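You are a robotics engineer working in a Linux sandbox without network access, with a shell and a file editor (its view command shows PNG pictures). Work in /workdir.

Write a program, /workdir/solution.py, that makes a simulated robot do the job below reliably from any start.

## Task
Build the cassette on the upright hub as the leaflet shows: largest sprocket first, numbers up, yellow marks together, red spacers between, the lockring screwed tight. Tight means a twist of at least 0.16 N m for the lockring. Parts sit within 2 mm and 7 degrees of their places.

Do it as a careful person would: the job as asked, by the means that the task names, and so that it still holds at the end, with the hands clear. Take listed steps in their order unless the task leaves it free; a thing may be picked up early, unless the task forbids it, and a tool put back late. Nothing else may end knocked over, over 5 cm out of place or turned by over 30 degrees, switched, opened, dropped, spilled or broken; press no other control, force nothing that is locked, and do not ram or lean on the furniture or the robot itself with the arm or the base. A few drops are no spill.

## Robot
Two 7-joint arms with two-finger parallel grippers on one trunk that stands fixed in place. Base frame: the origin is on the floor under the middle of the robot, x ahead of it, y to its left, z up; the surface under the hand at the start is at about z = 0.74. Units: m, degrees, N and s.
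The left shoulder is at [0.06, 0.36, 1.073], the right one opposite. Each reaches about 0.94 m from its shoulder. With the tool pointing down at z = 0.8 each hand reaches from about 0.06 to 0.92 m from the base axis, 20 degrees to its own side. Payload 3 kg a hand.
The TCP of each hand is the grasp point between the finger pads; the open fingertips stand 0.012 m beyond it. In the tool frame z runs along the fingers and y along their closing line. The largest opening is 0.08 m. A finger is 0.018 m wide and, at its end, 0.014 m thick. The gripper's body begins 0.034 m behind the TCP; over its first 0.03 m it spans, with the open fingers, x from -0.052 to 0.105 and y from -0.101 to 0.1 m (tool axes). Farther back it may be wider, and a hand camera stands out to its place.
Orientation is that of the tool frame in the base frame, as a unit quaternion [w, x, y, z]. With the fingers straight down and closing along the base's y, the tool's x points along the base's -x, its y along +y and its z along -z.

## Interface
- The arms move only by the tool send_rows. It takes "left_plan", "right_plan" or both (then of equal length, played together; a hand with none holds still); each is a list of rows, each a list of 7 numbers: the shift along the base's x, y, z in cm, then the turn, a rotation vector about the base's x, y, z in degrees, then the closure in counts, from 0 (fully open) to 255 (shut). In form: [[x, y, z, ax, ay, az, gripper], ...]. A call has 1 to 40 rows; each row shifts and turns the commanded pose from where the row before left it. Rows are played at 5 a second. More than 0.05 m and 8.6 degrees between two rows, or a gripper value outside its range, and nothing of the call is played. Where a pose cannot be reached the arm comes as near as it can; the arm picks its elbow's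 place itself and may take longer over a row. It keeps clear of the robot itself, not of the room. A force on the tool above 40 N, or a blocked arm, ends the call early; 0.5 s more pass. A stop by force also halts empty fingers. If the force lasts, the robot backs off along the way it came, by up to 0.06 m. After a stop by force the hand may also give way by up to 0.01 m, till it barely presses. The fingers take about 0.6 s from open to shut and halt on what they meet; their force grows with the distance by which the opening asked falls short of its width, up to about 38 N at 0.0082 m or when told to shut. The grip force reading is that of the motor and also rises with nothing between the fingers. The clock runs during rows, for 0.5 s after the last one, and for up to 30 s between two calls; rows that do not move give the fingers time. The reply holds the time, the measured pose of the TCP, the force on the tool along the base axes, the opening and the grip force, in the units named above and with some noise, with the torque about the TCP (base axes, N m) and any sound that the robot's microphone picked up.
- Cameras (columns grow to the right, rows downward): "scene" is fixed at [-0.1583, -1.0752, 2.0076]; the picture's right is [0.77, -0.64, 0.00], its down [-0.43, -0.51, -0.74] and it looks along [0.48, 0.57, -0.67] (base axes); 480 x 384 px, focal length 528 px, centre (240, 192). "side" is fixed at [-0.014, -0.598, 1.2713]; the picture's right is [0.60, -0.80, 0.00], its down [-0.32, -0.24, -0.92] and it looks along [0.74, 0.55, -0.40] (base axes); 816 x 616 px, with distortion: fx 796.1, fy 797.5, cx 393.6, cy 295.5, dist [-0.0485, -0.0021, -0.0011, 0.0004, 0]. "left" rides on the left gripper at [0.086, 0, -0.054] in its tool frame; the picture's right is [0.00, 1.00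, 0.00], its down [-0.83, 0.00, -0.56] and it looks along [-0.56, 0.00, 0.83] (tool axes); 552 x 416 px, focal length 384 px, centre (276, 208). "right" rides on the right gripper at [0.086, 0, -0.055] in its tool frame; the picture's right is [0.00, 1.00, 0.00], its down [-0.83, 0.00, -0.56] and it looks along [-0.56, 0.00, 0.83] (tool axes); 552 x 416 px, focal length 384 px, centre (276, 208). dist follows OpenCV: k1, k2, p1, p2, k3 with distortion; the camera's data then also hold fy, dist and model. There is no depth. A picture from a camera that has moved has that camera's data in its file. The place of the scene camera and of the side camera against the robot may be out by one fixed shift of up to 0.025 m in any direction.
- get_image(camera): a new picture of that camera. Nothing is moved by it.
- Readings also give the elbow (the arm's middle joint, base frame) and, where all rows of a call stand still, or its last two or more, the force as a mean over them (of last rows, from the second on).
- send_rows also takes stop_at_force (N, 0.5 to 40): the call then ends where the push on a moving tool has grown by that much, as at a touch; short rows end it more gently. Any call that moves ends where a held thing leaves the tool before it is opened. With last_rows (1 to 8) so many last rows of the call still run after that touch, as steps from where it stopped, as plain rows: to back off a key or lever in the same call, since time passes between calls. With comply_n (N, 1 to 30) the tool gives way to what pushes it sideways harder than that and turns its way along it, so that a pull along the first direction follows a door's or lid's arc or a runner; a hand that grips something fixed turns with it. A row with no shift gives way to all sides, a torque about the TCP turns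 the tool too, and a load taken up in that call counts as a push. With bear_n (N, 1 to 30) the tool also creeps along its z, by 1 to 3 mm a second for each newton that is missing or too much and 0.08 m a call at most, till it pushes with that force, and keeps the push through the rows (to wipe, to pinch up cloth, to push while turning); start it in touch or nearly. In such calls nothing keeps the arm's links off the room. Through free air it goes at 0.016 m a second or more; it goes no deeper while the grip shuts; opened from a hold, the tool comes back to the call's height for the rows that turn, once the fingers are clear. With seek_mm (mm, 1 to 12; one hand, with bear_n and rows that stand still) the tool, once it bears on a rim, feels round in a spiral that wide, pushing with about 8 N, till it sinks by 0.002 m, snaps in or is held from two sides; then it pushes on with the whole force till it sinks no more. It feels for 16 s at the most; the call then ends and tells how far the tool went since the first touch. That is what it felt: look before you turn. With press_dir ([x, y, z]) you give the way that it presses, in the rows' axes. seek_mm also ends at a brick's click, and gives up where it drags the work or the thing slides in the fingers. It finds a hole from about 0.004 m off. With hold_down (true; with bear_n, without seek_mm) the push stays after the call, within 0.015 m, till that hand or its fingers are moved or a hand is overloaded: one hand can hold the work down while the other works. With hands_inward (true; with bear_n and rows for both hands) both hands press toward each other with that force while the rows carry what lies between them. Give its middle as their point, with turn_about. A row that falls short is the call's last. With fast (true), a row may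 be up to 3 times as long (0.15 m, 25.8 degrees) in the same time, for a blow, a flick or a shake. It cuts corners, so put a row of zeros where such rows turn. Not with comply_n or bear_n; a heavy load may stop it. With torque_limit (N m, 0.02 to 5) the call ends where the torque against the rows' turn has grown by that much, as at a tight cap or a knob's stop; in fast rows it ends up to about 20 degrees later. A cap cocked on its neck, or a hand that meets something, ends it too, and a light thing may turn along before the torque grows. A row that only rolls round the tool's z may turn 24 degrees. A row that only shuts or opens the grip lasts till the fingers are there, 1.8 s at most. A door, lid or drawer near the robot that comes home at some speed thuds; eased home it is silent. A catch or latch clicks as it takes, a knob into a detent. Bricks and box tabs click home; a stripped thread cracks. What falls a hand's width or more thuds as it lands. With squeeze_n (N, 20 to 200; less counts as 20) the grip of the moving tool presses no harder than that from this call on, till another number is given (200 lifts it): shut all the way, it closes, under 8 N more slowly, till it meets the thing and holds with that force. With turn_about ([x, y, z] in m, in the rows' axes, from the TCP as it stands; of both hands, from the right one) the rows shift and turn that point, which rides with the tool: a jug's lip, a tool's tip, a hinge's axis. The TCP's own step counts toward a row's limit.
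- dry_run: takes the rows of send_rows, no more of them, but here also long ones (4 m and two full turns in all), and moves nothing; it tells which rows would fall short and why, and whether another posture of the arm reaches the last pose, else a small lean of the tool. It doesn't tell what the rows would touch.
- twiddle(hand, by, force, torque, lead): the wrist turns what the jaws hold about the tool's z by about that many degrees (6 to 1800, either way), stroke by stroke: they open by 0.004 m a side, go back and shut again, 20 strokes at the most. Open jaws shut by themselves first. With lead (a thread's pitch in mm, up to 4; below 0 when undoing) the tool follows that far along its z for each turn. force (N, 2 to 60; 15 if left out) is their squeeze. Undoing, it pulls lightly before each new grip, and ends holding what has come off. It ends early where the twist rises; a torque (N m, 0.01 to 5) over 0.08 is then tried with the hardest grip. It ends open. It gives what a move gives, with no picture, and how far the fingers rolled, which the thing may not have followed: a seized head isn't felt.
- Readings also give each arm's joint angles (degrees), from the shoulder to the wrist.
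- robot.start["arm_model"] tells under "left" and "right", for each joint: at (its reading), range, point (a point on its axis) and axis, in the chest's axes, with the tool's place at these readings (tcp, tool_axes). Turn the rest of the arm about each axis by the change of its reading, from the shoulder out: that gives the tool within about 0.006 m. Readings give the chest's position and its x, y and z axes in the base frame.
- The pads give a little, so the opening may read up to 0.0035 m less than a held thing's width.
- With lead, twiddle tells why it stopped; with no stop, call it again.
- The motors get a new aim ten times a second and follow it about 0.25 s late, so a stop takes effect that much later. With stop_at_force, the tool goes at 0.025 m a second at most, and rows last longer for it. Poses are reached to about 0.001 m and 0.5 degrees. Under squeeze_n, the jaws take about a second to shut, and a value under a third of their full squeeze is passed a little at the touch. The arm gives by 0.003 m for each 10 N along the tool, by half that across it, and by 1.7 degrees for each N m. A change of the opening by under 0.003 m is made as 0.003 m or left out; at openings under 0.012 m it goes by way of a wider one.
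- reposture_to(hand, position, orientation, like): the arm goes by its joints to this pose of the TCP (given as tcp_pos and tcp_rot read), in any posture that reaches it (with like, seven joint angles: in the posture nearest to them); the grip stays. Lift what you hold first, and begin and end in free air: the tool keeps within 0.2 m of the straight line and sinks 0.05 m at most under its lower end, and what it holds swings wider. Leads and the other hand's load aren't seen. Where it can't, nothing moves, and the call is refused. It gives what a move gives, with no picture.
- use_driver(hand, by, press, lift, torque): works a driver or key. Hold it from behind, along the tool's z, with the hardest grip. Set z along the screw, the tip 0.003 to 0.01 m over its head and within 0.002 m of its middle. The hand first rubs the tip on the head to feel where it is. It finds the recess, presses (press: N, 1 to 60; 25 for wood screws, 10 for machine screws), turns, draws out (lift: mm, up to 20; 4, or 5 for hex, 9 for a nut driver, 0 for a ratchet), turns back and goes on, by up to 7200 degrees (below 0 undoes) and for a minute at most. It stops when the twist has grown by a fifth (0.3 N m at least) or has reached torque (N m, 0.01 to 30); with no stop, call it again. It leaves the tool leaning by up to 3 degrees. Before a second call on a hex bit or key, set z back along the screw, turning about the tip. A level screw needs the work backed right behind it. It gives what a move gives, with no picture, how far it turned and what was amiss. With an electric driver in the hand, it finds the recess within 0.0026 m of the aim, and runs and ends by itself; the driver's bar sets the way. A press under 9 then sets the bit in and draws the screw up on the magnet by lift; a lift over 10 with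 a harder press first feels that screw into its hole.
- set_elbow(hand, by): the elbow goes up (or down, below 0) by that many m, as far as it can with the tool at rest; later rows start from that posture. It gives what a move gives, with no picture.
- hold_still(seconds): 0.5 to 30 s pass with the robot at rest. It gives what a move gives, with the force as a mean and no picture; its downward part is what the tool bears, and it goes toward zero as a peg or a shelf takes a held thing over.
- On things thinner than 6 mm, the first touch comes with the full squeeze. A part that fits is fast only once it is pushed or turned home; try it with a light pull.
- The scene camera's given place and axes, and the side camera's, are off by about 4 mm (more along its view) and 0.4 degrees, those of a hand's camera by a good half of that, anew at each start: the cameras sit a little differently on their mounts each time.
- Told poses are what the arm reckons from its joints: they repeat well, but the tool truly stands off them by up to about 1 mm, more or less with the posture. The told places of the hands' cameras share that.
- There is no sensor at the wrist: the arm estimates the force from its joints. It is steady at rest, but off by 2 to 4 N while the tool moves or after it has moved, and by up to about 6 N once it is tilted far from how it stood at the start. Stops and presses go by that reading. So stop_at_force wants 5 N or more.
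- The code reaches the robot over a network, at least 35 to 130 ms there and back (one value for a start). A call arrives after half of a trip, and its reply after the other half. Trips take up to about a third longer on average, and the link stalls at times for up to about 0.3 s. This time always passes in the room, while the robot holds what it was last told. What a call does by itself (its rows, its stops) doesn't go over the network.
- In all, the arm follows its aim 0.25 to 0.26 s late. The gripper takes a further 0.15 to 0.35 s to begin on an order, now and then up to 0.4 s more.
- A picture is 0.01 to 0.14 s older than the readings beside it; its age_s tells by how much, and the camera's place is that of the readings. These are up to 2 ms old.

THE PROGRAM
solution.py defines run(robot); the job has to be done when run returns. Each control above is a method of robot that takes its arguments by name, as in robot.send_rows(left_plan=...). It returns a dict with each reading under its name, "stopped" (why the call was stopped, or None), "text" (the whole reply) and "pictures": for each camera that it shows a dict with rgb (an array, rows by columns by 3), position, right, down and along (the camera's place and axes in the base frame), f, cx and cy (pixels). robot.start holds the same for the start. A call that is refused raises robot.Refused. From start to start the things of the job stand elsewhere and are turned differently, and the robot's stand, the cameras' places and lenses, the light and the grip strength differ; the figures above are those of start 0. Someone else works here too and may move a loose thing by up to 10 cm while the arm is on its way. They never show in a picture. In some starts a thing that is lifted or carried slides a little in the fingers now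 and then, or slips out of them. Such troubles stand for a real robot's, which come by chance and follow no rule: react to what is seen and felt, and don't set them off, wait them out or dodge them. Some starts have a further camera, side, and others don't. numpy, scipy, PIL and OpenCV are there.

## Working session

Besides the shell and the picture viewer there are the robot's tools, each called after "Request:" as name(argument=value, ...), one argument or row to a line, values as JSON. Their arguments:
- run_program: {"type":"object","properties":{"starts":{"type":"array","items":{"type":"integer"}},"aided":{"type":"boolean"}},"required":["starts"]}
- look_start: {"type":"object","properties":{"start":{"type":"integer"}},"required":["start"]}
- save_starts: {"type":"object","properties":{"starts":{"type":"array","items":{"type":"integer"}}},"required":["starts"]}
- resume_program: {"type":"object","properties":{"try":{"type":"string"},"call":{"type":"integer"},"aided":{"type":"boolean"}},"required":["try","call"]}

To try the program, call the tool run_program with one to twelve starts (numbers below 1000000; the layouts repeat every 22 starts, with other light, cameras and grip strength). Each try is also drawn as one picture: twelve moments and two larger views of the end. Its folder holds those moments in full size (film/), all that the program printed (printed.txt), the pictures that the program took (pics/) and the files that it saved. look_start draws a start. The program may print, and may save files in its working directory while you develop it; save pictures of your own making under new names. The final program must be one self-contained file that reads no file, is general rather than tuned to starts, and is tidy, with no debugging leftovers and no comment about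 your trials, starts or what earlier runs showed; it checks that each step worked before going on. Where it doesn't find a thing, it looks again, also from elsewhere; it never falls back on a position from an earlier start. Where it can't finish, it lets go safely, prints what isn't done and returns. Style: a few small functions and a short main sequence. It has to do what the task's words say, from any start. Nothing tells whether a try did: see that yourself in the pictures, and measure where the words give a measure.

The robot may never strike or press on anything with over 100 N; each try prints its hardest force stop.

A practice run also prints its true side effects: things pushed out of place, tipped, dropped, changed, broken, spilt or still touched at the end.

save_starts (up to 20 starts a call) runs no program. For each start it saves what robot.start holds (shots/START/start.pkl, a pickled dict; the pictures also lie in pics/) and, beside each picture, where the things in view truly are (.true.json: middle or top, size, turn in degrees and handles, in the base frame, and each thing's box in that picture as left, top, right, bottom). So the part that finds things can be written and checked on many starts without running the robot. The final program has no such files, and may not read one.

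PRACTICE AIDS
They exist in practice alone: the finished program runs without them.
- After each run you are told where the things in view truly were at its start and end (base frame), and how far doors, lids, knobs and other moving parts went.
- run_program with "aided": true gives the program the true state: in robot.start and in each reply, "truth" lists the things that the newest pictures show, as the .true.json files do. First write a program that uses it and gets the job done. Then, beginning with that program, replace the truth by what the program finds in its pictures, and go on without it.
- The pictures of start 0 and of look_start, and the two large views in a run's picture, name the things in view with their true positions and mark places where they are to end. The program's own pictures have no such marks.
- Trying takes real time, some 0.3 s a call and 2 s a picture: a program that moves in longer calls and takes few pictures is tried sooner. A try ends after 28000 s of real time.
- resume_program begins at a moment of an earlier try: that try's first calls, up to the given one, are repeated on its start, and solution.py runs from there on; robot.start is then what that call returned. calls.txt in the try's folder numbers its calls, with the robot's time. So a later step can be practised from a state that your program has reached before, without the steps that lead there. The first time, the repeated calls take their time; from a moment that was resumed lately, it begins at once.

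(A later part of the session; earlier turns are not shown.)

```bash
cd /workdir && sed -n 860,1200p solution.py
```

```text
POST_WIDTH = 0.0388     # with a smaller opening the jaws bear on a spacer's post too


def tip_over(hand, sprocket, pose):
    """Pushes the marked side up and over with one finger, till the far side rests on the mat."""
    ahead, opening = heading(tipping_direction(pose)), 0.055 if pose.tilt < 8 else 0.075
    rim = pose.at - pose.z * sprocket.thickness - (ahead - pose.z * (ahead @ pose.z)) * sprocket.radius
    touch = hand.lean_out(Pose(rim, hand.edgewise(azimuth(ahead), 72)) @ Pose([0, hand.outward * opening / 2, -0.001]), rim)
    if not touch:
        raise Setback(f'{sprocket.name} is out of reach')
    hand.opening = opening
    behind = touch - ahead * 0.004
    hand.go(*hand.approach(behind + UP * 0.04), behind + UP * 0.016)
    hand.touch(behind)
    behind = hand.aim
    for forward, up in (0.005, 0), (0.007, 0.006), (0.012, 0.01), (0.016, 0.012), (0.008, 0.02):
        hand.move(behind + ahead * forward + UP * up, step=0.002)
    hand.go(behind + ahead * 0.008 + UP * 0.06)


def swing_up(hand, sprocket, pose):
    """How the fingers follow a leaning sprocket's high rim as it swings up on its foot into line with them.

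    Gives the tool's poses, the opening that the first needs, and the sprocket's pose in the hand at the last.
    """
    ahead = heading(azimuth(pose.z))
    uphill = sin(pose.tilt) * UP - cos(pose.tilt) * ahead
    foot, hinge = pose.at - pose.z * sprocket.thickness - uphill * sprocket.radius, np.cross(UP, ahead)
    angles, path = np.linspace(PINCH_PITCH - pose.tilt, 0, 5), []
    gaps = (PINCH_DEPTH * sin(angles) + sprocket.thickness) / cos(angles)
    for angle, gap in zip(angles[0] - angles, gaps):
        rim = Pose(foot + turn(hinge, angle).apply(2 * sprocket.radius * uphill), hand.edgewise(azimuth(ahead), PINCH_PITCH))
        path.append(rim @ Pose([0, hand.outward * gap / 2, PINCH_DEPTH - FINGERTIP]))
    return path, gaps[0] + 0.008, path[-1].inv() @ pose.turned(hinge, angles[0], foot)


def pinch(hand, sprocket, pose):
    """Takes a leaning sprocket by its faces; gives its pose in the hand."""
    path, hand.opening, hold = swing_up(hand, sprocket, pose)
    above = path[0] - path[0].z * 0.05
    hand.go(*hand.approach(above), path[0] - path[0].z * 0.02)
    hand.move(path[0], step=0.004)
    hand.grip(0, squeeze_n=20)
    hand.way_back, hand.least_width = path[::-1], 0.0005
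    hand.move(*path[1:], step=0.003)
    hand.go(path[-1] + UP * 0.03, step=0.01, squeeze_n=200)
    if hand.width > 0.004:
        raise Setback(f'{sprocket.name} did not come with the hand')
    return hold


def grips(part, lean):
    """The sides, counted from the part's x, from which it lies well in the jaws, and the depth of the fingertips."""
    if isinstance(part, Sprocket):
        return np.r_[126:247:20, -54:67:20], 0.0035
    return np.arange(0, 360, 45), 0.0047 + 0.00015 * lean


def plan_grip(bench, hand, part, pose, most_lean):
    """A grip across the part, leaning as little as it can, that suits both its place and the hub."""
    away, mark = azimuth(hand.hub.at - hand.shoulder), azimuth(hand.hub.x)
    for lean in range(0, most_lean + 1, 3):
        sides, depth = grips(part, lean)
        for side in sorted(sides, key=lambda side: abs(wrap(side + mark - away - 20 * hand.outward))):
            slant = lean * np.sign(cos(side + mark - away))
            grip = Pose(-UP * part.thickness / 2, downward(side, slant)) @ Pose(UP * (depth - part.thickness / 2 - FINGERTIP))
            pick, place = level(pose) @ grip, hand.hub @ grip
            free = is_raised(pose) or not (hand.times_tried(pick) or in_fingers(pick, obstacles(bench), 2 * part.radius + 0.016).any())
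            if free and hand.can_roll(pick) and hand.clears_hub(pick) and hand.reaches(*hand.route(pick), *hand.route(place - UP * 0.03, pick)):
                return grip
    return None


def straddle(hand, goal, width, tilt=0, up=UP):
    """Lowers the open jaws round a part; with little room, one finger first finds its side."""
    if abs(hand.opening - width) > 0.004:
        hand.go(goal + up * 0.012, step=0.02)
    else:
        finger, aside = goal.place([0, hand.opening / 2, FINGERTIP]), goal.y * (0.002 + 0.004 * sin(tilt))
        aslant = goal.turned(goal.x, 5 + min(tilt / 4, 8), finger)
        hand.go(aslant + aside + up * (0.012 + 0.02 * sin(tilt)), step=0.02)
        hand.touch(aslant + aside)
        goal, higher = goal - goal.y * 0.0012, (hand.aim.at - aslant.at) @ up
        hand.move(hand.aim - aside - goal.y * 0.0012, step=0.001)
        hand.move(goal + up * higher, step=0.002)
    hand.touch(goal)
    if (hand.pose.at - goal.at) @ up > 0.007:
        hand.tried.append(goal)
        raise Setback('something is in the way of the fingers')


def take_across(hand, part, pose, grip):
    """Picks a part up by its rim, turning a little each time that the jaws meet its post; gives its pose in the hand."""
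    wide = hand.opening = min(2 * part.radius + 0.016, WIDE_OPEN)
    hand.go(*hand.route(level(pose) @ grip + UP * 0.05))
    pose, quality = measure(hand.look(), part, [pose], reach=0.02, play=0.0003 if part is LOCKRING else 0.003)
    if quality < 0.4 or pose.tilt > 8:
        raise Setback(f'{part.name} is not where it was')
    for twist in (0, 22, -11, 11) if part is SPACER else (0,):
        pose = level(pose).turned(UP, twist)
        straddle(hand, pose @ grip, 2 * part.radius)
        hold = hand.pose.inv() @ pose
        hand.shut()
        if hand.width > (POST_WIDTH if part is SPACER else 2 * part.radius - 0.005):
            hand.lift(UP * 0.03)
            return hold - [0, hold.at[1], 0]
        hand.grip(wide)
    hand.tried.append(pose @ grip)
    raise Setback(f'{part.name} is not between the fingers')


# ---------------------------------------------------------------- parts that have fallen

PEG_TOP, POST_RADIUS = 0.78, 0.019
SPLINE_TIPS = 0.0138    # radius at which a flat finger meets the wall of a sprocket's bore


def obstacles(bench):
    """Points on the posts, the mats round them, the loose parts, and the hub with its stand."""
    patch, hub = mm_grid(0.048)[::8, ::8].reshape(-1, 3) + UP * (TABLE + MAT) / 2, bench.nearest.hub.at
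    post = np.vstack([patch, circle(0.008) + UP * PEG_TOP, circle(POST_RADIUS) + UP * PEG_TOP])
    fixed = [post + at * [1, 1, 0] for _, at in bench.posts] + [patch * [0.8, 1.1, 1] + hub * [1, 1, 0], hub + circle(SPLINE_RADIUS)]
    return np.vstack(fixed + [pose.place(circle(part.radius)) for part, pose in bench.loose])


def grip_width(part):
    return part.radius - SPLINE_TIPS if part.is_wide else 2 * part.radius


def fallen_grips(part, pose):
    """Tool poses that close along a level diameter: across the part or, if it is wide, on one wall."""
    offset, lines = 0, heading(azimuth(pose.z) + np.arange(0, 360, 22.5))
    depth = 0.0035 + 0.007 * sin(pose.tilt) * (part in SPROCKETS)       # the outermost tooth may lie downhill
    if part.is_wide:
        offset, lines = (SPLINE_TIPS + part.radius) / 2, pose.rot.apply(heading(90 + np.arange(part.teeth) * 360 / part.teeth))
    for line in azimuth(lines.T):
        if abs(heading(line) @ pose.z) * grip_width(part) > 0.004:
            continue
        middle = pose.at - pose.z * part.thickness / 2 + heading(line) * offset
        for side in line - 90, line + 90:
            for lean in range(-32, 41, 8):
                low_corner = np.sign(lean) * max(0, 0.009 - part.thickness / 2 / max(sin(abs(lean)), 1e-3))
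                tool = Pose(middle - UP * depth, downward(side, lean)) @ Pose([low_corner, 0, -FINGERTIP])
                if -tool.z @ pose.z > cos(45 if part.is_wide else 60):
                    yield tool


def reach_for(bench, hand, part, pose, goal):
    """Brings the fingers to a fallen part, by a grip that is free and suits the part's goal too; tells whether there is one."""
    points, is_thin = obstacles(bench), part is not LOCKRING and hand.opening > 0

    def is_awkward(tool):
        return in_fingers(tool, points, hand.opening).any() or pose.tilt < 6 and tool.tilt < 170

    def drawback(tool):
        there = goal @ pose.inv() @ tool
        hits = 5 * (in_fingers(tool, points, hand.opening) | in_body(tool, points)).sum() + 200 * (not hand.clears_hub(there))
        stretch = 200 * apart(there.at, hand.shoulder) + 15 * (not hand.can_roll(there))
        lean = 3 * (180 - tool.tilt) * (is_thin and pose.tilt < 4) + 40 * tool.z @ (UP + pose.z * part.is_wide)
        return hits + stretch + lean + 20 * hand.times_tried(tool)

    slides_well = is_thin and pose.at[2] < MAT + 0.001
    for tool in sorted((tool for tool in fallen_grips(part, pose) if not (slides_well and is_awkward(tool))), key=drawback):
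        way_in = *hand.route(tool + tool.z * min(0.15, TRAVEL_HEIGHT - tool.at[2]) / tool.z[2]), tool - tool.z * 0.03
        if hand.can_roll(tool) and hand.clears_hub(tool) and hand.reaches(*way_in, tool):
            hand.tried.append(tool)
            hand.go(*way_in[:-1])
            hand.go(way_in[-1], step=0.01, stop_at_force=15)
            straddle(hand, tool, grip_width(part), pose.tilt)
            return True
    return False


def take_fallen(bench, hand, part, pose, goal):
    """Picks a part up however it lies and takes it clear of the cassette; gives its pose in the hand, or None."""
    width = grip_width(part)
    hand.opening = min(width + (0.007 if part.is_wide else 0.012), WIDE_OPEN)
    if not reach_for(bench, hand, part, pose, goal):
        return None
    hold = hand.pose.inv() @ pose
    hand.shut()
    on_post = part is SPACER and bench.on_post(level(pose), 0.015) and hand.width < POST_WIDTH
    if on_post or abs(hand.width - width) > (0.009 if part.is_wide else 0.005):
        hand.release(width + 0.012, 0.06)
        raise Setback(f'{part.name} is not between the fingers')
    hand.lift(-hand.aim.z * 0.06)
    if is_plausible(pose):
        lacking = 0.1 + part.radius - apart((hand.aim @ hold).at, hand.hub.at)
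        hand.go(hand.aim + heading(azimuth(pose.at - hand.hub.at)) * max(0, lacking))
    return hold


def drag(bench, hand, part, pose):
    """Draws a part by its bore a stretch toward the bare table, round what is in its way; gives its new pose."""
    sag, points = part.radius * sin(pose.tilt), obstacles(bench)
    goal, points = bare_place(bench, part, points), points[points[:, 2] > pose.at[2] - sag - 0.003]

    def drawback(way):
        overlaps = [max(0, part.radius - apart(pose.at + share * way, points).min()) for share in (0.4, 0.7, 1)]
        return apart(pose.at + way, goal) + 3 * sum(overlaps)

    way, bore = min(circle(0.05), key=drawback), Pose(pose.at + pose.z * [0.012, 0.012, 0])
    hand.opening = 0
    if not reach_for(bench, hand, SPACER, bore, bore + way):
        raise Setback(f'{part.name} is out of reach')
    hand.touch(hand.aim - UP * sag)
    start = hand.aim
    hand.move(start + way, step=0.004, stop_at_force=10)
    pose = level(pose) + 0.85 * (hand.aim.at - start.at) - UP * sag
    hand.move(hand.aim - hand.aim.z * 0.15)
    return pose


def set_down(hand, tool, girth):
    """Lowers what is held till it is borne, and lets it go."""
    hand.carry(tool + UP * 0.02, girth)
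    hand.touch(tool - UP * 0.006)
    hand.release(hand.width + 0.012, 0.05)


def bare_place(bench, part, taken):
    """The place for the part on the table in front of the hub that is farthest from the taken points."""
    x, y, _ = bench.nearest.hub.at
    places = product(x - np.linspace(0.14, 0.21 - part.radius, 3), y + np.linspace(-0.06, 0.06, 13), [TABLE + part.thickness])
    return max(map(np.array, places), key=lambda at: apart(at, taken).min())


def turn_inward(hand, gap):
    """Points the hand at the other one, this far short of the middle; gives the poses that lead back."""
    at = hand.hub.at + [-0.14, gap * hand.outward, 0.09]
    upright, inward = (Pose(at, downward(90 * hand.outward, lean)) for lean in (0, -90))
    hand.go(*hand.route(upright), inward)
    return inward, upright


def hand_over(giver, taker, part, hold):
    """Passes a part to the other hand, which takes it from its other face; gives its pose in that hand."""
    taker.opening = min(2 * part.radius + 0.016, WIDE_OPEN)
    offer, upright = turn_inward(giver, 0)
    takers_way = turn_inward(taker, 0.15)
    pose = (giver.pose @ hold + offer.z * part.thickness).turned(offer.y, 180) + (taker.hub.at - giver.hub.at)
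    take = Pose(pose.at, frame(UP * giver.outward, -offer.z)) @ Pose(UP * (0.008 - FINGERTIP))
    taker.go(take - take.z * 0.06)
    straddle(taker, take, 2 * part.radius, up=-take.z)
    taker.shut()
    if taker.width < 2 * part.radius - 0.005:
        taker.release(0, 0.1)
        raise Setback(f'{part.name} was not handed over')
    taker.way_back, taker.least_width = giver.way_back, giver.least_width
    giver.release(2 * part.radius + 0.016, 0.08)
    giver.move(upright - offer.z * 0.25)
    giver.park()
    taker.go(*(Pose(take.at, step.rot) for step in takers_way))
    return take.inv() @ pose


def lay_flat(bench, hand, part, pose, face_up):
    """Moves a fallen narrow part to the bare table, turning it over if need be; gives its new pose."""
    bad_place = [pose.place(circle(0.01))] if face_up and pose.tilt < 7 else []
    place = bare_place(bench, part, np.vstack([obstacles(bench), *bad_place]))
    hold = take_fallen(bench, hand, part, pose, pose)
    if not hold:
        return drag(bench, hand, part, pose)
    if not face_up and hold.tilt > 175:
        hand, hold = bench.other(hand), hand_over(hand, bench.other(hand), part, hold)
    tool = Pose(place, downward(180 * hand.outward, 0))
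    set_down(hand, tool - tool.rot.apply(hold.at) + UP * part.radius * sin((tool @ hold).tilt), part.radius)
    return Pose(place, level(tool @ hold).rot)


def return_to_post(bench, hand, sprocket, pose):
    """Sets a fallen wide sprocket on its post, so far off centre that it tips away from its mark; gives its new pose."""
    post = bench.post_of(sprocket)
    goal = Pose([post[0], post[1], PEG_TOP + sprocket.thickness], turn(UP, 180))
    hold = take_fallen(bench, hand, sprocket, pose, goal)
    if not hold:
        return drag(bench, hand, sprocket, pose)
    for twist in sorted(range(-180, 180, 30), key=abs):
        place = goal.turned(UP, twist) + heading(np.clip(twist, -30, 30)) * 0.009
        tool = hand.lean_out(place @ hold.inv(), place.at)
        if tool:
            set_down(hand, tool, 1.7 * sprocket.radius)
            return place
    raise Setback(f'the post of {sprocket.name} is out of reach')


def lay_down(bench, hand, sprocket, hold, face_up):
    """Lays a pinched sprocket on the bare table, its numbers up; gives its new pose."""
    place, fingers = bare_place(bench, sprocket, obstacles(bench)), hand.edgewise(0, PINCH_PITCH)
    middle = place + sprocket.radius * (heading(0) - fingers.apply(UP))
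    tool = Pose(middle - fingers.apply(hold.at), fingers)
    hand.go(*hand.route(tool + UP * 0.06))
    if not face_up:
        hand.go(tool.turned(tool.z, -90 * hand.outward) + UP * 0.06)
        tool = tool.turned(tool.z, 180)
    hand.go(tool + UP * 0.06, tool + UP * 0.02, step=0.02)
    hand.touch(tool - UP * 0.001)
    hand.release(0.03, 0.05)
    return Pose(place, level(tool @ hold).rot)


def can_pinch(bench, hand, sprocket, pose):
    """Whether the sprocket leans so that the hand gets at its high rim."""
    (tool, *rest), opening, _ = swing_up(hand, sprocket, pose)
    if pose.tilt < 15 or abs(azimuth(pose.z)) > 85 or in_body(tool, hand.hub.at + HUB_HULL, 0.009).any():
        return False
    free = bench.on_post(pose) or not in_fingers(tool, obstacles(bench), opening - 0.004).any()
    return free and hand.can_roll(tool) and hand.reaches(*hand.route(tool), *rest)


def take_wide(bench, hand, sprocket, pose):
    """Picks up a sprocket that is too wide for the jaws by its faces, at its mark; gives its pose in the hand."""
    for _ in range(12):
        pose, face_up = inspect(hand, sprocket, pose)
        bench.note_post(sprocket, pose, 0.0035)
        is_tipped = pose.tilt > 15 and abs(wrap(tipping_direction(pose) - azimuth(pose.z))) < 20
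        if can_pinch(bench, hand, sprocket, pose):
            hold = pinch(hand, sprocket, pose)
            if face_up and abs(azimuth(hold.inv().at)) < 20:
                return hold
            pose = lay_down(bench, hand, sprocket, hold, face_up)
        elif bench.on_post(pose) and not is_tipped:
            tip_over(hand, sprocket, pose)
        else:
            pose = return_to_post(bench, hand, sprocket, pose)
    raise Setback(f'{sprocket.name} cannot be taken by its mark')


def take_narrow(bench, part, pose):
    """Picks a part up across its diameter; gives the hand that has it, and its pose in that hand."""
    for _ in range(8):
        hand = bench.turn_to(bench.hand_at(pose))
        undisturbed = part is SPACER and pose.tilt < 7 and bench.on_post(pose, 0.006)
        pose, face_up = inspect(hand, part, pose) if is_plausible(pose) and not undisturbed else (pose, True)
        if not isinstance(part, Sprocket):
            pose = pose.turned(pose.z, 45 * round(wrap(azimuth(hand.hub.x) - azimuth(pose.x)) / 45))
        lies_flat = pose.tilt < 7 and is_plausible(pose)
        if lies_flat and part is LOCKRING:      # its shadow makes it seem lower than it is
            floor = MAT if pose.at[2] > MAT + 0.002 else TABLE
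            pose = level(pose) + UP * (floor + COLLAR * face_up + part.thickness - pose.at[2])
        if lies_flat and face_up:
```

```bash
cd /workdir && sed -n 1200,1480p solution.py; cat fin.py; cat ed.py; which black ruff autopep8 yapf flake8 pyflakes
```

```text
        if lies_flat and face_up:
            taker, most_lean = (hand, 21) if is_raised(pose) else (bench.turn_to(bench.nearest), 3)
            if grip := plan_grip(bench, taker, part, pose, most_lean):
                return taker, take_across(taker, part, pose, grip)
        pose = lay_flat(bench, bench.turn_to(hand), part, pose, face_up)
    raise Setback(f'{part.name} does not come to lie where it can be taken')
# ---------------------------------------------------------------- building the stack

FINGER_THICKNESS = 0.014
WRIST_OVER = [45, 48, -12, 100, -135, 60, 70]       # joint angles with the wrist above a level tool


def seat_height(stack):
    """The height of the top of these parts on the hub, from the axle's end."""
    return sum(part.thickness for part in stack) - FIRST_SEAT


def hub_in(view, eyes):
    """The hub's pose as this picture has it."""
    end, quality = measure(view, AXLE, [eyes.hub], reach=0.003, play=0.0002, lean=0.01)
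    return Pose(end.at, eyes.hub.rot) if quality > 0.6 else eyes.hub


def sight(eyes, hand, part, hold):
    """Measures the held part and the axle in one picture: the part's pose in the hand, the hub's pose, the quality."""
    view, expected = eyes.look(), hand.pose @ hold
    pose, quality = follow(view, part, [expected.turned(hand.pose.y, angle) for angle in (0, -7, 7)], 0.015)
    if quality < 0.55:
        slid = [expected.turned(hand.pose.y, pivot).turned(expected.z, twist) + hand.pose.rot.apply([x, y, 0])
                for pivot, twist, x, y in product(range(-16, 17, 8), (-6, 0, 6), (-0.003, 0, 0.003), (-0.002, 0, 0.002))]
        pose, quality = best_fit([(pose, quality)] + [refine(view, part, guess, 0.003, 4) for guess in slid])
    hub = hub_in(view, eyes)
    return hand.pose.inv() @ pose, hub, quality


def centre(eyes, hand, part, hold, height):
    """Brings the held part level over the hub, mark to groove, its top at this height."""
    for _ in range(4):
        hold, hub, quality = sight(eyes, hand, part, hold)
        if quality < 0.3 or not hand.way_back:
            raise Setback(f'{part.name} is not in the hand')
        error = (hub + UP * height).inv() @ hand.pose @ hold
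        if np.hypot(*error.at[:2]) < 0.0006 and abs(error.at[2]) < 0.002 and error.rot.magnitude() < 0.025:
            break
        hand.go((hub + UP * height) @ hold.inv(), step=0.004)
    return hold, hub


def thread_on(eyes, hand, part, hold, release):
    """Lowers the held part onto the splines till its top is at the height `release`."""
    on_rim = part.thickness - AXLE_RISE
    through = max(on_rim - 0.003, release + 0.0008)
    for attempt in range(7):
        hold, hub = centre(eyes, hand, part, hold, on_rim + 0.002)
        hand.move((hub + UP * (through - 0.002)) @ hold.inv(), step=0.002, stop_at_force=10)
        reached, quality = hub.inv() @ hand.pose @ hold, 1
        if attempt and reached.at[2] > through:
            hand.seek(3)
            seen, hub, quality = sight(eyes, hand, part, hold)
            reached = hub.inv() @ hand.pose @ seen
        if reached.at[2] < through and reached.tilt < 5 and quality > 0.35:
            hand.move(hand.pose - UP * (reached.at[2] - release), step=0.004, stop_at_force=10)
            return
        hand.move(hand.pose + UP * (on_rim + 0.004 - reached.at[2]), (hub + UP * (on_rim + 0.004)) @ hold.inv(), step=0.004)
    raise Setback(f'{part.name} does not go onto the splines')


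def watch_hub(eyes, distance):
    view = eyes.look_at(eyes.hub.at, distance, eyes.stances((0, 10), (0, 16), (30, 10), (60, -5), (0, 25)))
    if not view:
        raise Setback('the hub cannot be watched')
    return view


def put_on_by_faces(bench, hand, sprocket, hold):
    """Threads a pinched sprocket on under the other hand's camera, and draws the fingers out sideways."""
    eyes = bench.other(hand)
    goal = (eyes.hub + UP * 0.012) @ hold.inv()
    beside, low = hand.beside_hub(hand.edgewise(0, PINCH_PITCH)), PEG_TOP + 2 * sprocket.radius * sin(PINCH_PITCH) + 0.02
    hand.go(at_least(hand.aim, low), Pose([*beside.at[:2], low], beside.rot), beside, step=0.02)
    if not hand.reposture(hand.beside_hub(hand.edgewise(0, 0)), WRIST_OVER):
        raise Setback(f'{sprocket.name} could not be brought level')
    hand.go(goal + UP * 0.02, goal)
    watch_hub(eyes, 0.2)
    room = FINGER_THICKNESS + 0.004 - SPACER.thickness if bench.stack else 0.001
    thread_on(eyes, hand, sprocket, hold, seat_height(bench.stack + [sprocket]) + room)
    hand.release(0.006, 0.06)
    eyes.park()


def put_on_across(bench, hand, part, hold):
    """Threads a part on under the hand's own camera and lets it go just over its seat."""
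    hand.carry((hand.hub + UP * (part.thickness + 0.004)) @ hold.inv(), part.radius)
    grip = hold.inv()
    corner = FINGERTIP * -grip.z[2] + 0.009 * abs(grip.x[2]) - grip.at[2]
    below = part.thickness + SPACER.thickness * (part is not SPACER)
    thread_on(hand, hand, part, hold, seat_height(bench.stack + [part]) + max(0, corner - below + 0.0005))
    hand.release(2 * part.radius + 0.008, 0)
    hand.move(hand.aim + UP * 0.05, step=0.01)


def on_hub(hand, part, seat):
    """Looks for the part on the hub: its pose as seen from its seat, and the quality of the fit."""
    view = watch_hub(hand, 0.16)
    seat = hub_in(view, hand) + UP * seat
    rises = np.arange(0, hand.hub.at[2] - seat.at[2] + 0.006, 0.004)
    planes = [seat] + [seat.turned(heading(side), tilt) for tilt in (10, 20) for side in range(0, 360, 450 // tilt)]
    pose, quality = follow(view, part, [plane + UP * rise for rise in rises for plane in planes], 0.004)
    return seat.inv() @ pose, quality


def astride(hand, direction, opening):
    """Brings the jaws over the hub along this azimuth; gives the pose with the fingertips level with the axle's end."""
    side = (hand.outward * (direction + 90) + 10) % 180 - 10
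    over = Pose(hand.hub.at + UP * FINGERTIP, hand.stances((side, 0))[0])
    hand.opening = opening
    hand.go(*hand.route(over + UP * 0.025))
    hand.go(over + UP * 0.015)
    return over


def press(hand, direction, height, opening):
    """Presses down on what lies on the hub at about this height; gives the tool's pose as it bears."""
    over = astride(hand, direction, opening)
    hand.touch(over + UP * (height - 0.007))
    bearing = over + UP * (hand.pose.at[2] - over.at[2])
    hand.release(opening + 0.006, 0.05)
    return bearing


def nudge(hand, direction, height):
    """Pushes the last sprocket from its low side till the hub stops it, so that it drops off the splines' rim."""
    around = astride(hand, direction, 2 * LAST.radius + 0.014) + UP * (height - 0.0025)
    hand.touch(around)
    hand.move(hand.aim - heading(direction) * 0.01, step=0.001, stop_at_force=8)
    hand.move(around, around + UP * 0.05, step=0.01)


def feels_home(bench, hand, seat):
    """Whether the last sprocket, which sinks only by its thickness, is felt to lie as far under the axle's end as it should."""
    axle = press(hand, 30 * hand.outward, 0, 0.006)
    bench.floor = press(hand, 30 * hand.outward, seat, 0.042)
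    return bench.floor.at[2] - axle.at[2] < seat + 0.0003


def settle(bench, part):
    """Sees that the part lies on its seat, and helps it home if it hangs on the splines."""
    hand, seat = bench.nearest, seat_height(bench.stack + [part])
    for attempt in range(5):
        error, quality = on_hub(hand, part, seat)
        straight = part is SPACER or error.tilt < 2 and abs(azimuth(error.x)) < 5
        home = feels_home(bench, hand, seat) if part is LAST and straight else -0.004 < error.at[2] < 0.0015
        if quality > 0.45 and straight and home:
            return hand.park()
        low_side = azimuth(hand.hub.x) + azimuth(error.z)
        if part is LAST:
            nudge(hand, low_side, seat)
        else:
            press(hand, low_side + 20 * attempt, seat, 2 * SPLINE_RADIUS + 0.003)
    raise Setback(f'{part.name} does not lie on its seat')


def choose(bench, part):
    """A loose part of this kind: one that has fallen first, else one on the side that is farther from the hub."""
    poses = [pose for kind, pose in bench.loose if kind is part]
    if not poses:
        raise Setback(f'{part.name} was not found')
    pose = min(poses, key=lambda pose: (is_raised(pose), bench.hand_at(pose) is bench.nearest))
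    bench.loose.remove((part, pose))
    return pose


def is_threaded(part, error, quality):
    """Whether a part, as `on_hub` has measured it, is in line with the hub."""
    centred = np.hypot(*error.at[:2]) < (0.005 if part is LOCKRING else 0.003)
    turned_right = part not in SPROCKETS or abs(azimuth(error.x)) < 5
    return quality > 0.6 and centred and turned_right and (part is not LAST or error.tilt < 2)


def is_on_hub(bench, part, look):
    """Whether a part that is nowhere on the table is on the hub already; one that lies astray there counts as loose."""
    if not bench.missing()[part]:
        return False
    hand, seat = bench.nearest, seat_height(bench.stack + [part])
    threaded = is_threaded(part, *on_hub(hand, look, seat))
    if not threaded:
        view = watch_hub(hand, 0.2)
        planes = [plane for height in np.linspace(seat, 0.008, 4) for plane in slants(hand.hub.at + UP * height)]
        pose, quality = best_fit(measure(view, look, [plane for plane in planes if plane.tilt < steepest], reach, play=0.006, lean=8)
                                 for steepest, reach in ((25, 0.011), (50, 0.05)))
        if quality > 0.6:
            bench.loose.append((part, pose))
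    hand.park()
    return threaded


def fit(bench, part):
    """Puts a sprocket or a spacer on the stack."""
    if not is_on_hub(bench, part, part):
        pose = choose(bench, part)
        if part.is_wide:
            hand = bench.hand_at(Pose(bench.post_of(part)))
            put_on_by_faces(bench, hand, part, take_wide(bench, hand, part, pose))
        else:
            hand, hold = take_narrow(bench, part, pose)
            put_on_across(bench, hand, part, hold)
        hand.park()
    settle(bench, part)
    bench.stack.append(bench.to_fit.pop(0))


# ---------------------------------------------------------------- the lockring

TIGHT = 0.25        # N m
THREAD_PITCH = 0.001


def set_lockring(bench):
    """Stands the lockring on the hub's thread."""
    hand, hold = take_narrow(bench, LOCKRING, choose(bench, LOCKRING))
    hand.carry((hand.hub + UP * 0.018) @ hold.inv(), LOCKRING.radius)
    hand.go((hand.hub + UP * 0.014) @ hold.inv())
    hand.touch(hand.hub @ hold.inv())
    if (hand.pose @ hold).at[2] > hand.hub.at[2] + 0.0088:
        hand.seek(4)
    hand.release(0.05, 0.05)


def tighten(bench):
    """Screws the lockring down turn by turn, the fingertips always just clear of the last sprocket."""
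    hand, seat = bench.nearest, seat_height(bench.stack + [LOCKRING])
    if not is_on_hub(bench, LOCKRING, LOCKRING_ON_STEEL):
        set_lockring(bench)
    error, quality = on_hub(bench.turn_to(hand), LOCKRING_ON_STEEL, seat)
    if not is_threaded(LOCKRING, error, quality):
        raise Setback('the lockring does not stand on the thread')
    hand.opening = 0.05
    hand.go(*hand.route(bench.floor + UP * 0.03))
    for turns in range(10):
        height = max(0.0024, error.at[2] - turns * THREAD_PITCH)
        hand.grip(0.048)
        hand.go(bench.floor + UP * height, step=0.005)
        stop = hand.twiddle(by=360, force=20, torque=TIGHT, lead=1000 * THREAD_PITCH if height > 0.0032 else 0.05)
        if stop:
            break
    hand.release(0.05, 0.05)
    error, quality = on_hub(hand, LOCKRING_ON_STEEL, seat)
    if 'torque asked' not in stop or quality < 0.5 or error.at[2] > 0.0015:
        raise Setback('the lockring is not tight')
    hand.park()


# ---------------------------------------------------------------- the job

def persist(bench, step, *arguments):
    """Does a step; after a setback it clears the hands away, looks round and tries again."""
    for _ in range(4):
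        try:
            return step(bench, *arguments)
        except Setback as setback:
            print(f'Trying again: {setback}')
            bench.clear_away()
            bench.search()
    return step(bench, *arguments)


def run(robot):
    bench = Bench(robot)
    try:
        persist(bench, Bench.prepare)
        for part in ORDER:
            persist(bench, fit, part)
        persist(bench, tighten)
    except Setback as setback:
        missing = [part.name for part in bench.to_fit] + ['tight lockring']
        print(f'Stopped: {setback}. Not done: {", ".join(missing)}.')
        with suppress(Setback):
            bench.clear_away()
import glob,re,ast
s=''.join(open(f).read() for f in sorted(glob.glob('src/[a-y]_*.py')))
s=''.join(l for l in s.splitlines(True) if not re.match(r'\s*log(_call|_miss)?\(',l)).rstrip()+'\n'
assert not re.search(r'\blog(_\w+)?\(|\bsp\(',s)
tree=ast.parse(s);open('solution.py','w').write(s)
names=[n.id for n in ast.walk(tree) if isinstance(n,ast.Name) and isinstance(n.ctx,ast.Load)]+[n.attr for n in ast.walk(tree) if isinstance(n,ast.Attribute) and isinstance(n.ctx,ast.Load)]
for n in ast.walk(tree):
    if isinstance(n,(ast.FunctionDef,ast.ClassDef)) and n.name not in names and not n.name.startswith('__'): print('unused def',n.name)
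    if isinstance(n,ast.FunctionDef):
        st={m.id for m in ast.walk(n) if isinstance(m,ast.Name) and isinstance(m.ctx,ast.Store)}|{a.arg for a in n.args.args}
        ld={m.id for m in ast.walk(n) if isinstance(m,ast.Name) and isinstance(m.ctx,ast.Load)}
        if st-ld-{'_','self'}: print('unused local',n.name,st-ld-{'_','self'})
for n in tree.body:
    if isinstance(n,ast.Assign):
        for m in ast.walk(n.targets[0]):
            if isinstance(m,ast.Name) and m.id not in names: print('unused const',m.id)
L=s.splitlines();print(len(L),'lines; over 120:',sum(len(l)>120 for l in L),'over 130:',sum(len(l)>130 for l in L),'max',max(map(len,L)))
print('long defs',sorted([(n.end_lineno-n.lineno+1,n.name) for n in ast.walk(tree) if isinstance(n,ast.FunctionDef)],reverse=True)[:12], 'n defs',sum(isinstance(n,ast.FunctionDef) for n in ast.walk(tree)))
def sub(f,a,b):
    f='src/'+f if '/' not in f and f[1]=='_' else f
    s=open(f).read(); assert s.count(a)==1,(f,a,s.count(a)); open(f,'w').write(s.replace(a,b))which: no black in (/usr/local/sbin:/usr/local/bin:/usr/sbin:/usr/bin:/sbin:/bin)
which: no ruff in (/usr/local/sbin:/usr/local/bin:/usr/sbin:/usr/bin:/sbin:/bin)
which: no autopep8 in (/usr/local/sbin:/usr/local/bin:/usr/sbin:/usr/bin:/sbin:/bin)
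which: no yapf in (/usr/local/sbin:/usr/local/bin:/usr/sbin:/usr/bin:/sbin:/bin)
which: no flake8 in (/usr/local/sbin:/usr/local/bin:/usr/sbin:/usr/bin:/sbin:/bin)
which: no pyflakes in (/usr/local/sbin:/usr/local/bin:/usr/sbin:/usr/bin:/sbin:/bin)
```

```bash
cd /workdir && cp solution.py final_v2.py && cp -r src src_v11 && grep -n '.\{121,\}' src/[a-y]_*.py | grep -v '^\S*:\s*log' | cut -c1-220; tail -c 200 src/e_pick.py | cat -A | tail -4; grep -n "log" src/[a-y]_*.py | wc -l
```

```text
src/b_vision.py:102:        face = view.sample('light', pose.place(heading(np.arange(0, 360, 2)) * np.linspace(0.014, 0.0185, 6)[:, None, None]))
src/b_vision.py:120:                          np.c_[roller + 0.004 * heading(114) + np.outer(flank, heading(24)), np.tile(heading(-66), (4, 1))],
src/b_vision.py:173:    response = part.response(np.minimum(flat, np.percentile(view.shades[part.shade], 25) + contrast) if contrast else flat)
src/c_hand.py:6:HUB_HULL = np.vstack([circle(radius) - UP * depth for radius, depth in ((0.027, 0), (0.059, 0.037), (0.03, 0.1), (0.03, 0.14))])
src/c_hand.py:119:        if self.hub and any(max(pose.at[1], pose.at[1] - 0.15 * pose.z[1]) > self.hub.at[1] + LEFTMOST for pose in others):
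src/c_hand.py:130:        """Whether a roomy box round the gripper's body, at this pose, is clear of the hub with a whole cassette on it."""
src/c_hand.py:171:            pose = Pose([*at[:2], max(lowest, CARRY_HEIGHT)], Rotation.from_rotvec(share * rest) * turn(UP, share * swing) * start.rot)
src/c_hand.py:228:        return sum((tool.inv() @ other).rot.magnitude() < 0.5 and apart(tool.at, other.at) < 0.03 for other in self.tried)
src/d_find.py:31:             for score, guess in matches(view, part, Pose([*at[:2], (MAT + POST) / 2]), SURVEY_REACH, 10 if part is SPACER else 5, 65)
src/d_find.py:35:    return [pose for _, pose in distinct((quality, part, pose) for pose, quality in fits if quality > 0.45 and is_plausible(pose))]
src/d_find.py:57:                              (0.28, hand.stances((180, 0), (140, 0), (100, 0))), (0.28, hand.stances((260, 0), (220, 0), (90, -10)))):
src/d_find.py:64:        flat, aslant = (measure(view, part, planes, reach=0.035, play=0.006) for planes in ([Pose(pose.at)], slants(pose.at)))
src/d_find.py:114:    fit = least_squares(misfit, np.zeros(11), loss='soft_l1', f_scale=0.3, x_scale=[1e-3] * 3 + [1e-2] * 3 + [1e-3] * 3 + [1e-2, 1])
src/d_find.py:152:    for stances in ([(0, 5), (0, 12)], [(0, 58)], [(70, 0), (50, 10), (30, 10)], [(130, -8), (160, -8)], [(-20, 8), (-10, 15)]):
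src/d_find.py:201:        if pose.tilt < 5 and abs(pose.at[2] - part.thickness - POST) < play and all(apart(at, pose.at) > 0.03 for _, at in others):
src/d_find.py:219:        found = distinct(each for view, at in views for part in {*self.to_fit, LOCKRING} for each in spot(view, part, at))
src/d_find.py:253:            targets = sorted((item for item in self.loose if item[0] in SPROCKETS[:7]), key=lambda item: np.linalg.norm(item[1].at - handy))
src/e_pick.py:11:    touch = hand.lean_out(Pose(rim, hand.edgewise(azimuth(ahead), 72)) @ Pose([0, hand.outward * opening / 2, -0.001]), rim)
src/e_pick.py:35:        rim = Pose(foot + turn(hinge, angle).apply(2 * sprocket.radius * uphill), hand.edgewise(azimuth(ahead), PINCH_PITCH))
src/e_pick.py:70:            grip = Pose(-UP * part.thickness / 2, downward(side, slant)) @ Pose(UP * (depth - part.thickness / 2 - FINGERTIP))
src/e_pick.py:72:            free = is_raised(pose) or not (hand.times_tried(pick) or in_fingers(pick, obstacles(bench), 2 * part.radius + 0.016).any())
src/e_pick.py:73:            if free and hand.can_roll(pick) and hand.clears_hub(pick) and hand.reaches(*hand.route(pick), *hand.route(place - UP * 0.03, pick)):
src/e_pick.py:99:    """Picks a part up by its rim, turning a little each time that the jaws meet its post; gives its pose in the hand."""
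src/e_pick.py:130:    fixed = [post + at * [1, 1, 0] for _, at in bench.posts] + [patch * [0.8, 1.1, 1] + hub * [1, 1, 0], hub + circle(SPLINE_RADIUS)]
src/e_pick.py:143:        offset, lines = (SPLINE_TIPS + part.radius) / 2, pose.rot.apply(heading(90 + np.arange(part.teeth) * 360 / part.teeth))
src/e_pick.py:157:    """Brings the fingers to a fallen part, by a grip that is free and suits the part's goal too; tells whether there is one."""
src/e_pick.py:165:        hits = 5 * (in_fingers(tool, points, hand.opening) | in_body(tool, points)).sum() + 200 * (not hand.clears_hub(there))
src/e_pick.py:171:    for tool in sorted((tool for tool in fallen_grips(part, pose) if not (slides_well and is_awkward(tool))), key=drawback):
src/e_pick.py:236:    places = product(x - np.linspace(0.14, 0.21 - part.radius, 3), y + np.linspace(-0.06, 0.06, 13), [TABLE + part.thickness])
src/e_pick.py:286:    """Sets a fallen wide sprocket on its post, so far off centre that it tips away from its mark; gives its new pose."""
src/f_fit.py:24:                for pivot, twist, x, y in product(range(-16, 17, 8), (-6, 0, 6), (-0.003, 0, 0.003), (-0.002, 0, 0.002))]
src/f_fit.py:60:        hand.move(hand.pose + UP * (on_rim + 0.004 - reached.at[2]), (hub + UP * (on_rim + 0.004)) @ hold.inv(), step=0.004)
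src/f_fit.py:75:    beside, low = hand.beside_hub(hand.edgewise(0, PINCH_PITCH)), PEG_TOP + 2 * sprocket.radius * sin(PINCH_PITCH) + 0.02
src/f_fit.py:139:    """Whether the last sprocket, which sinks only by its thickness, is felt to lie as far under the axle's end as it should."""
src/f_fit.py:190:        pose, quality = best_fit(measure(view, look, [plane for plane in planes if plane.tilt < steepest], reach, play=0.006, lean=8)
eturn taker, take_across(taker, part, pose, grip)$
        pose = lay_flat(bench, bench.turn_to(hand), part, pose, face_up)$
    raise Setback(f'{part.name} does not come to lie where it can be taken')$
37
```

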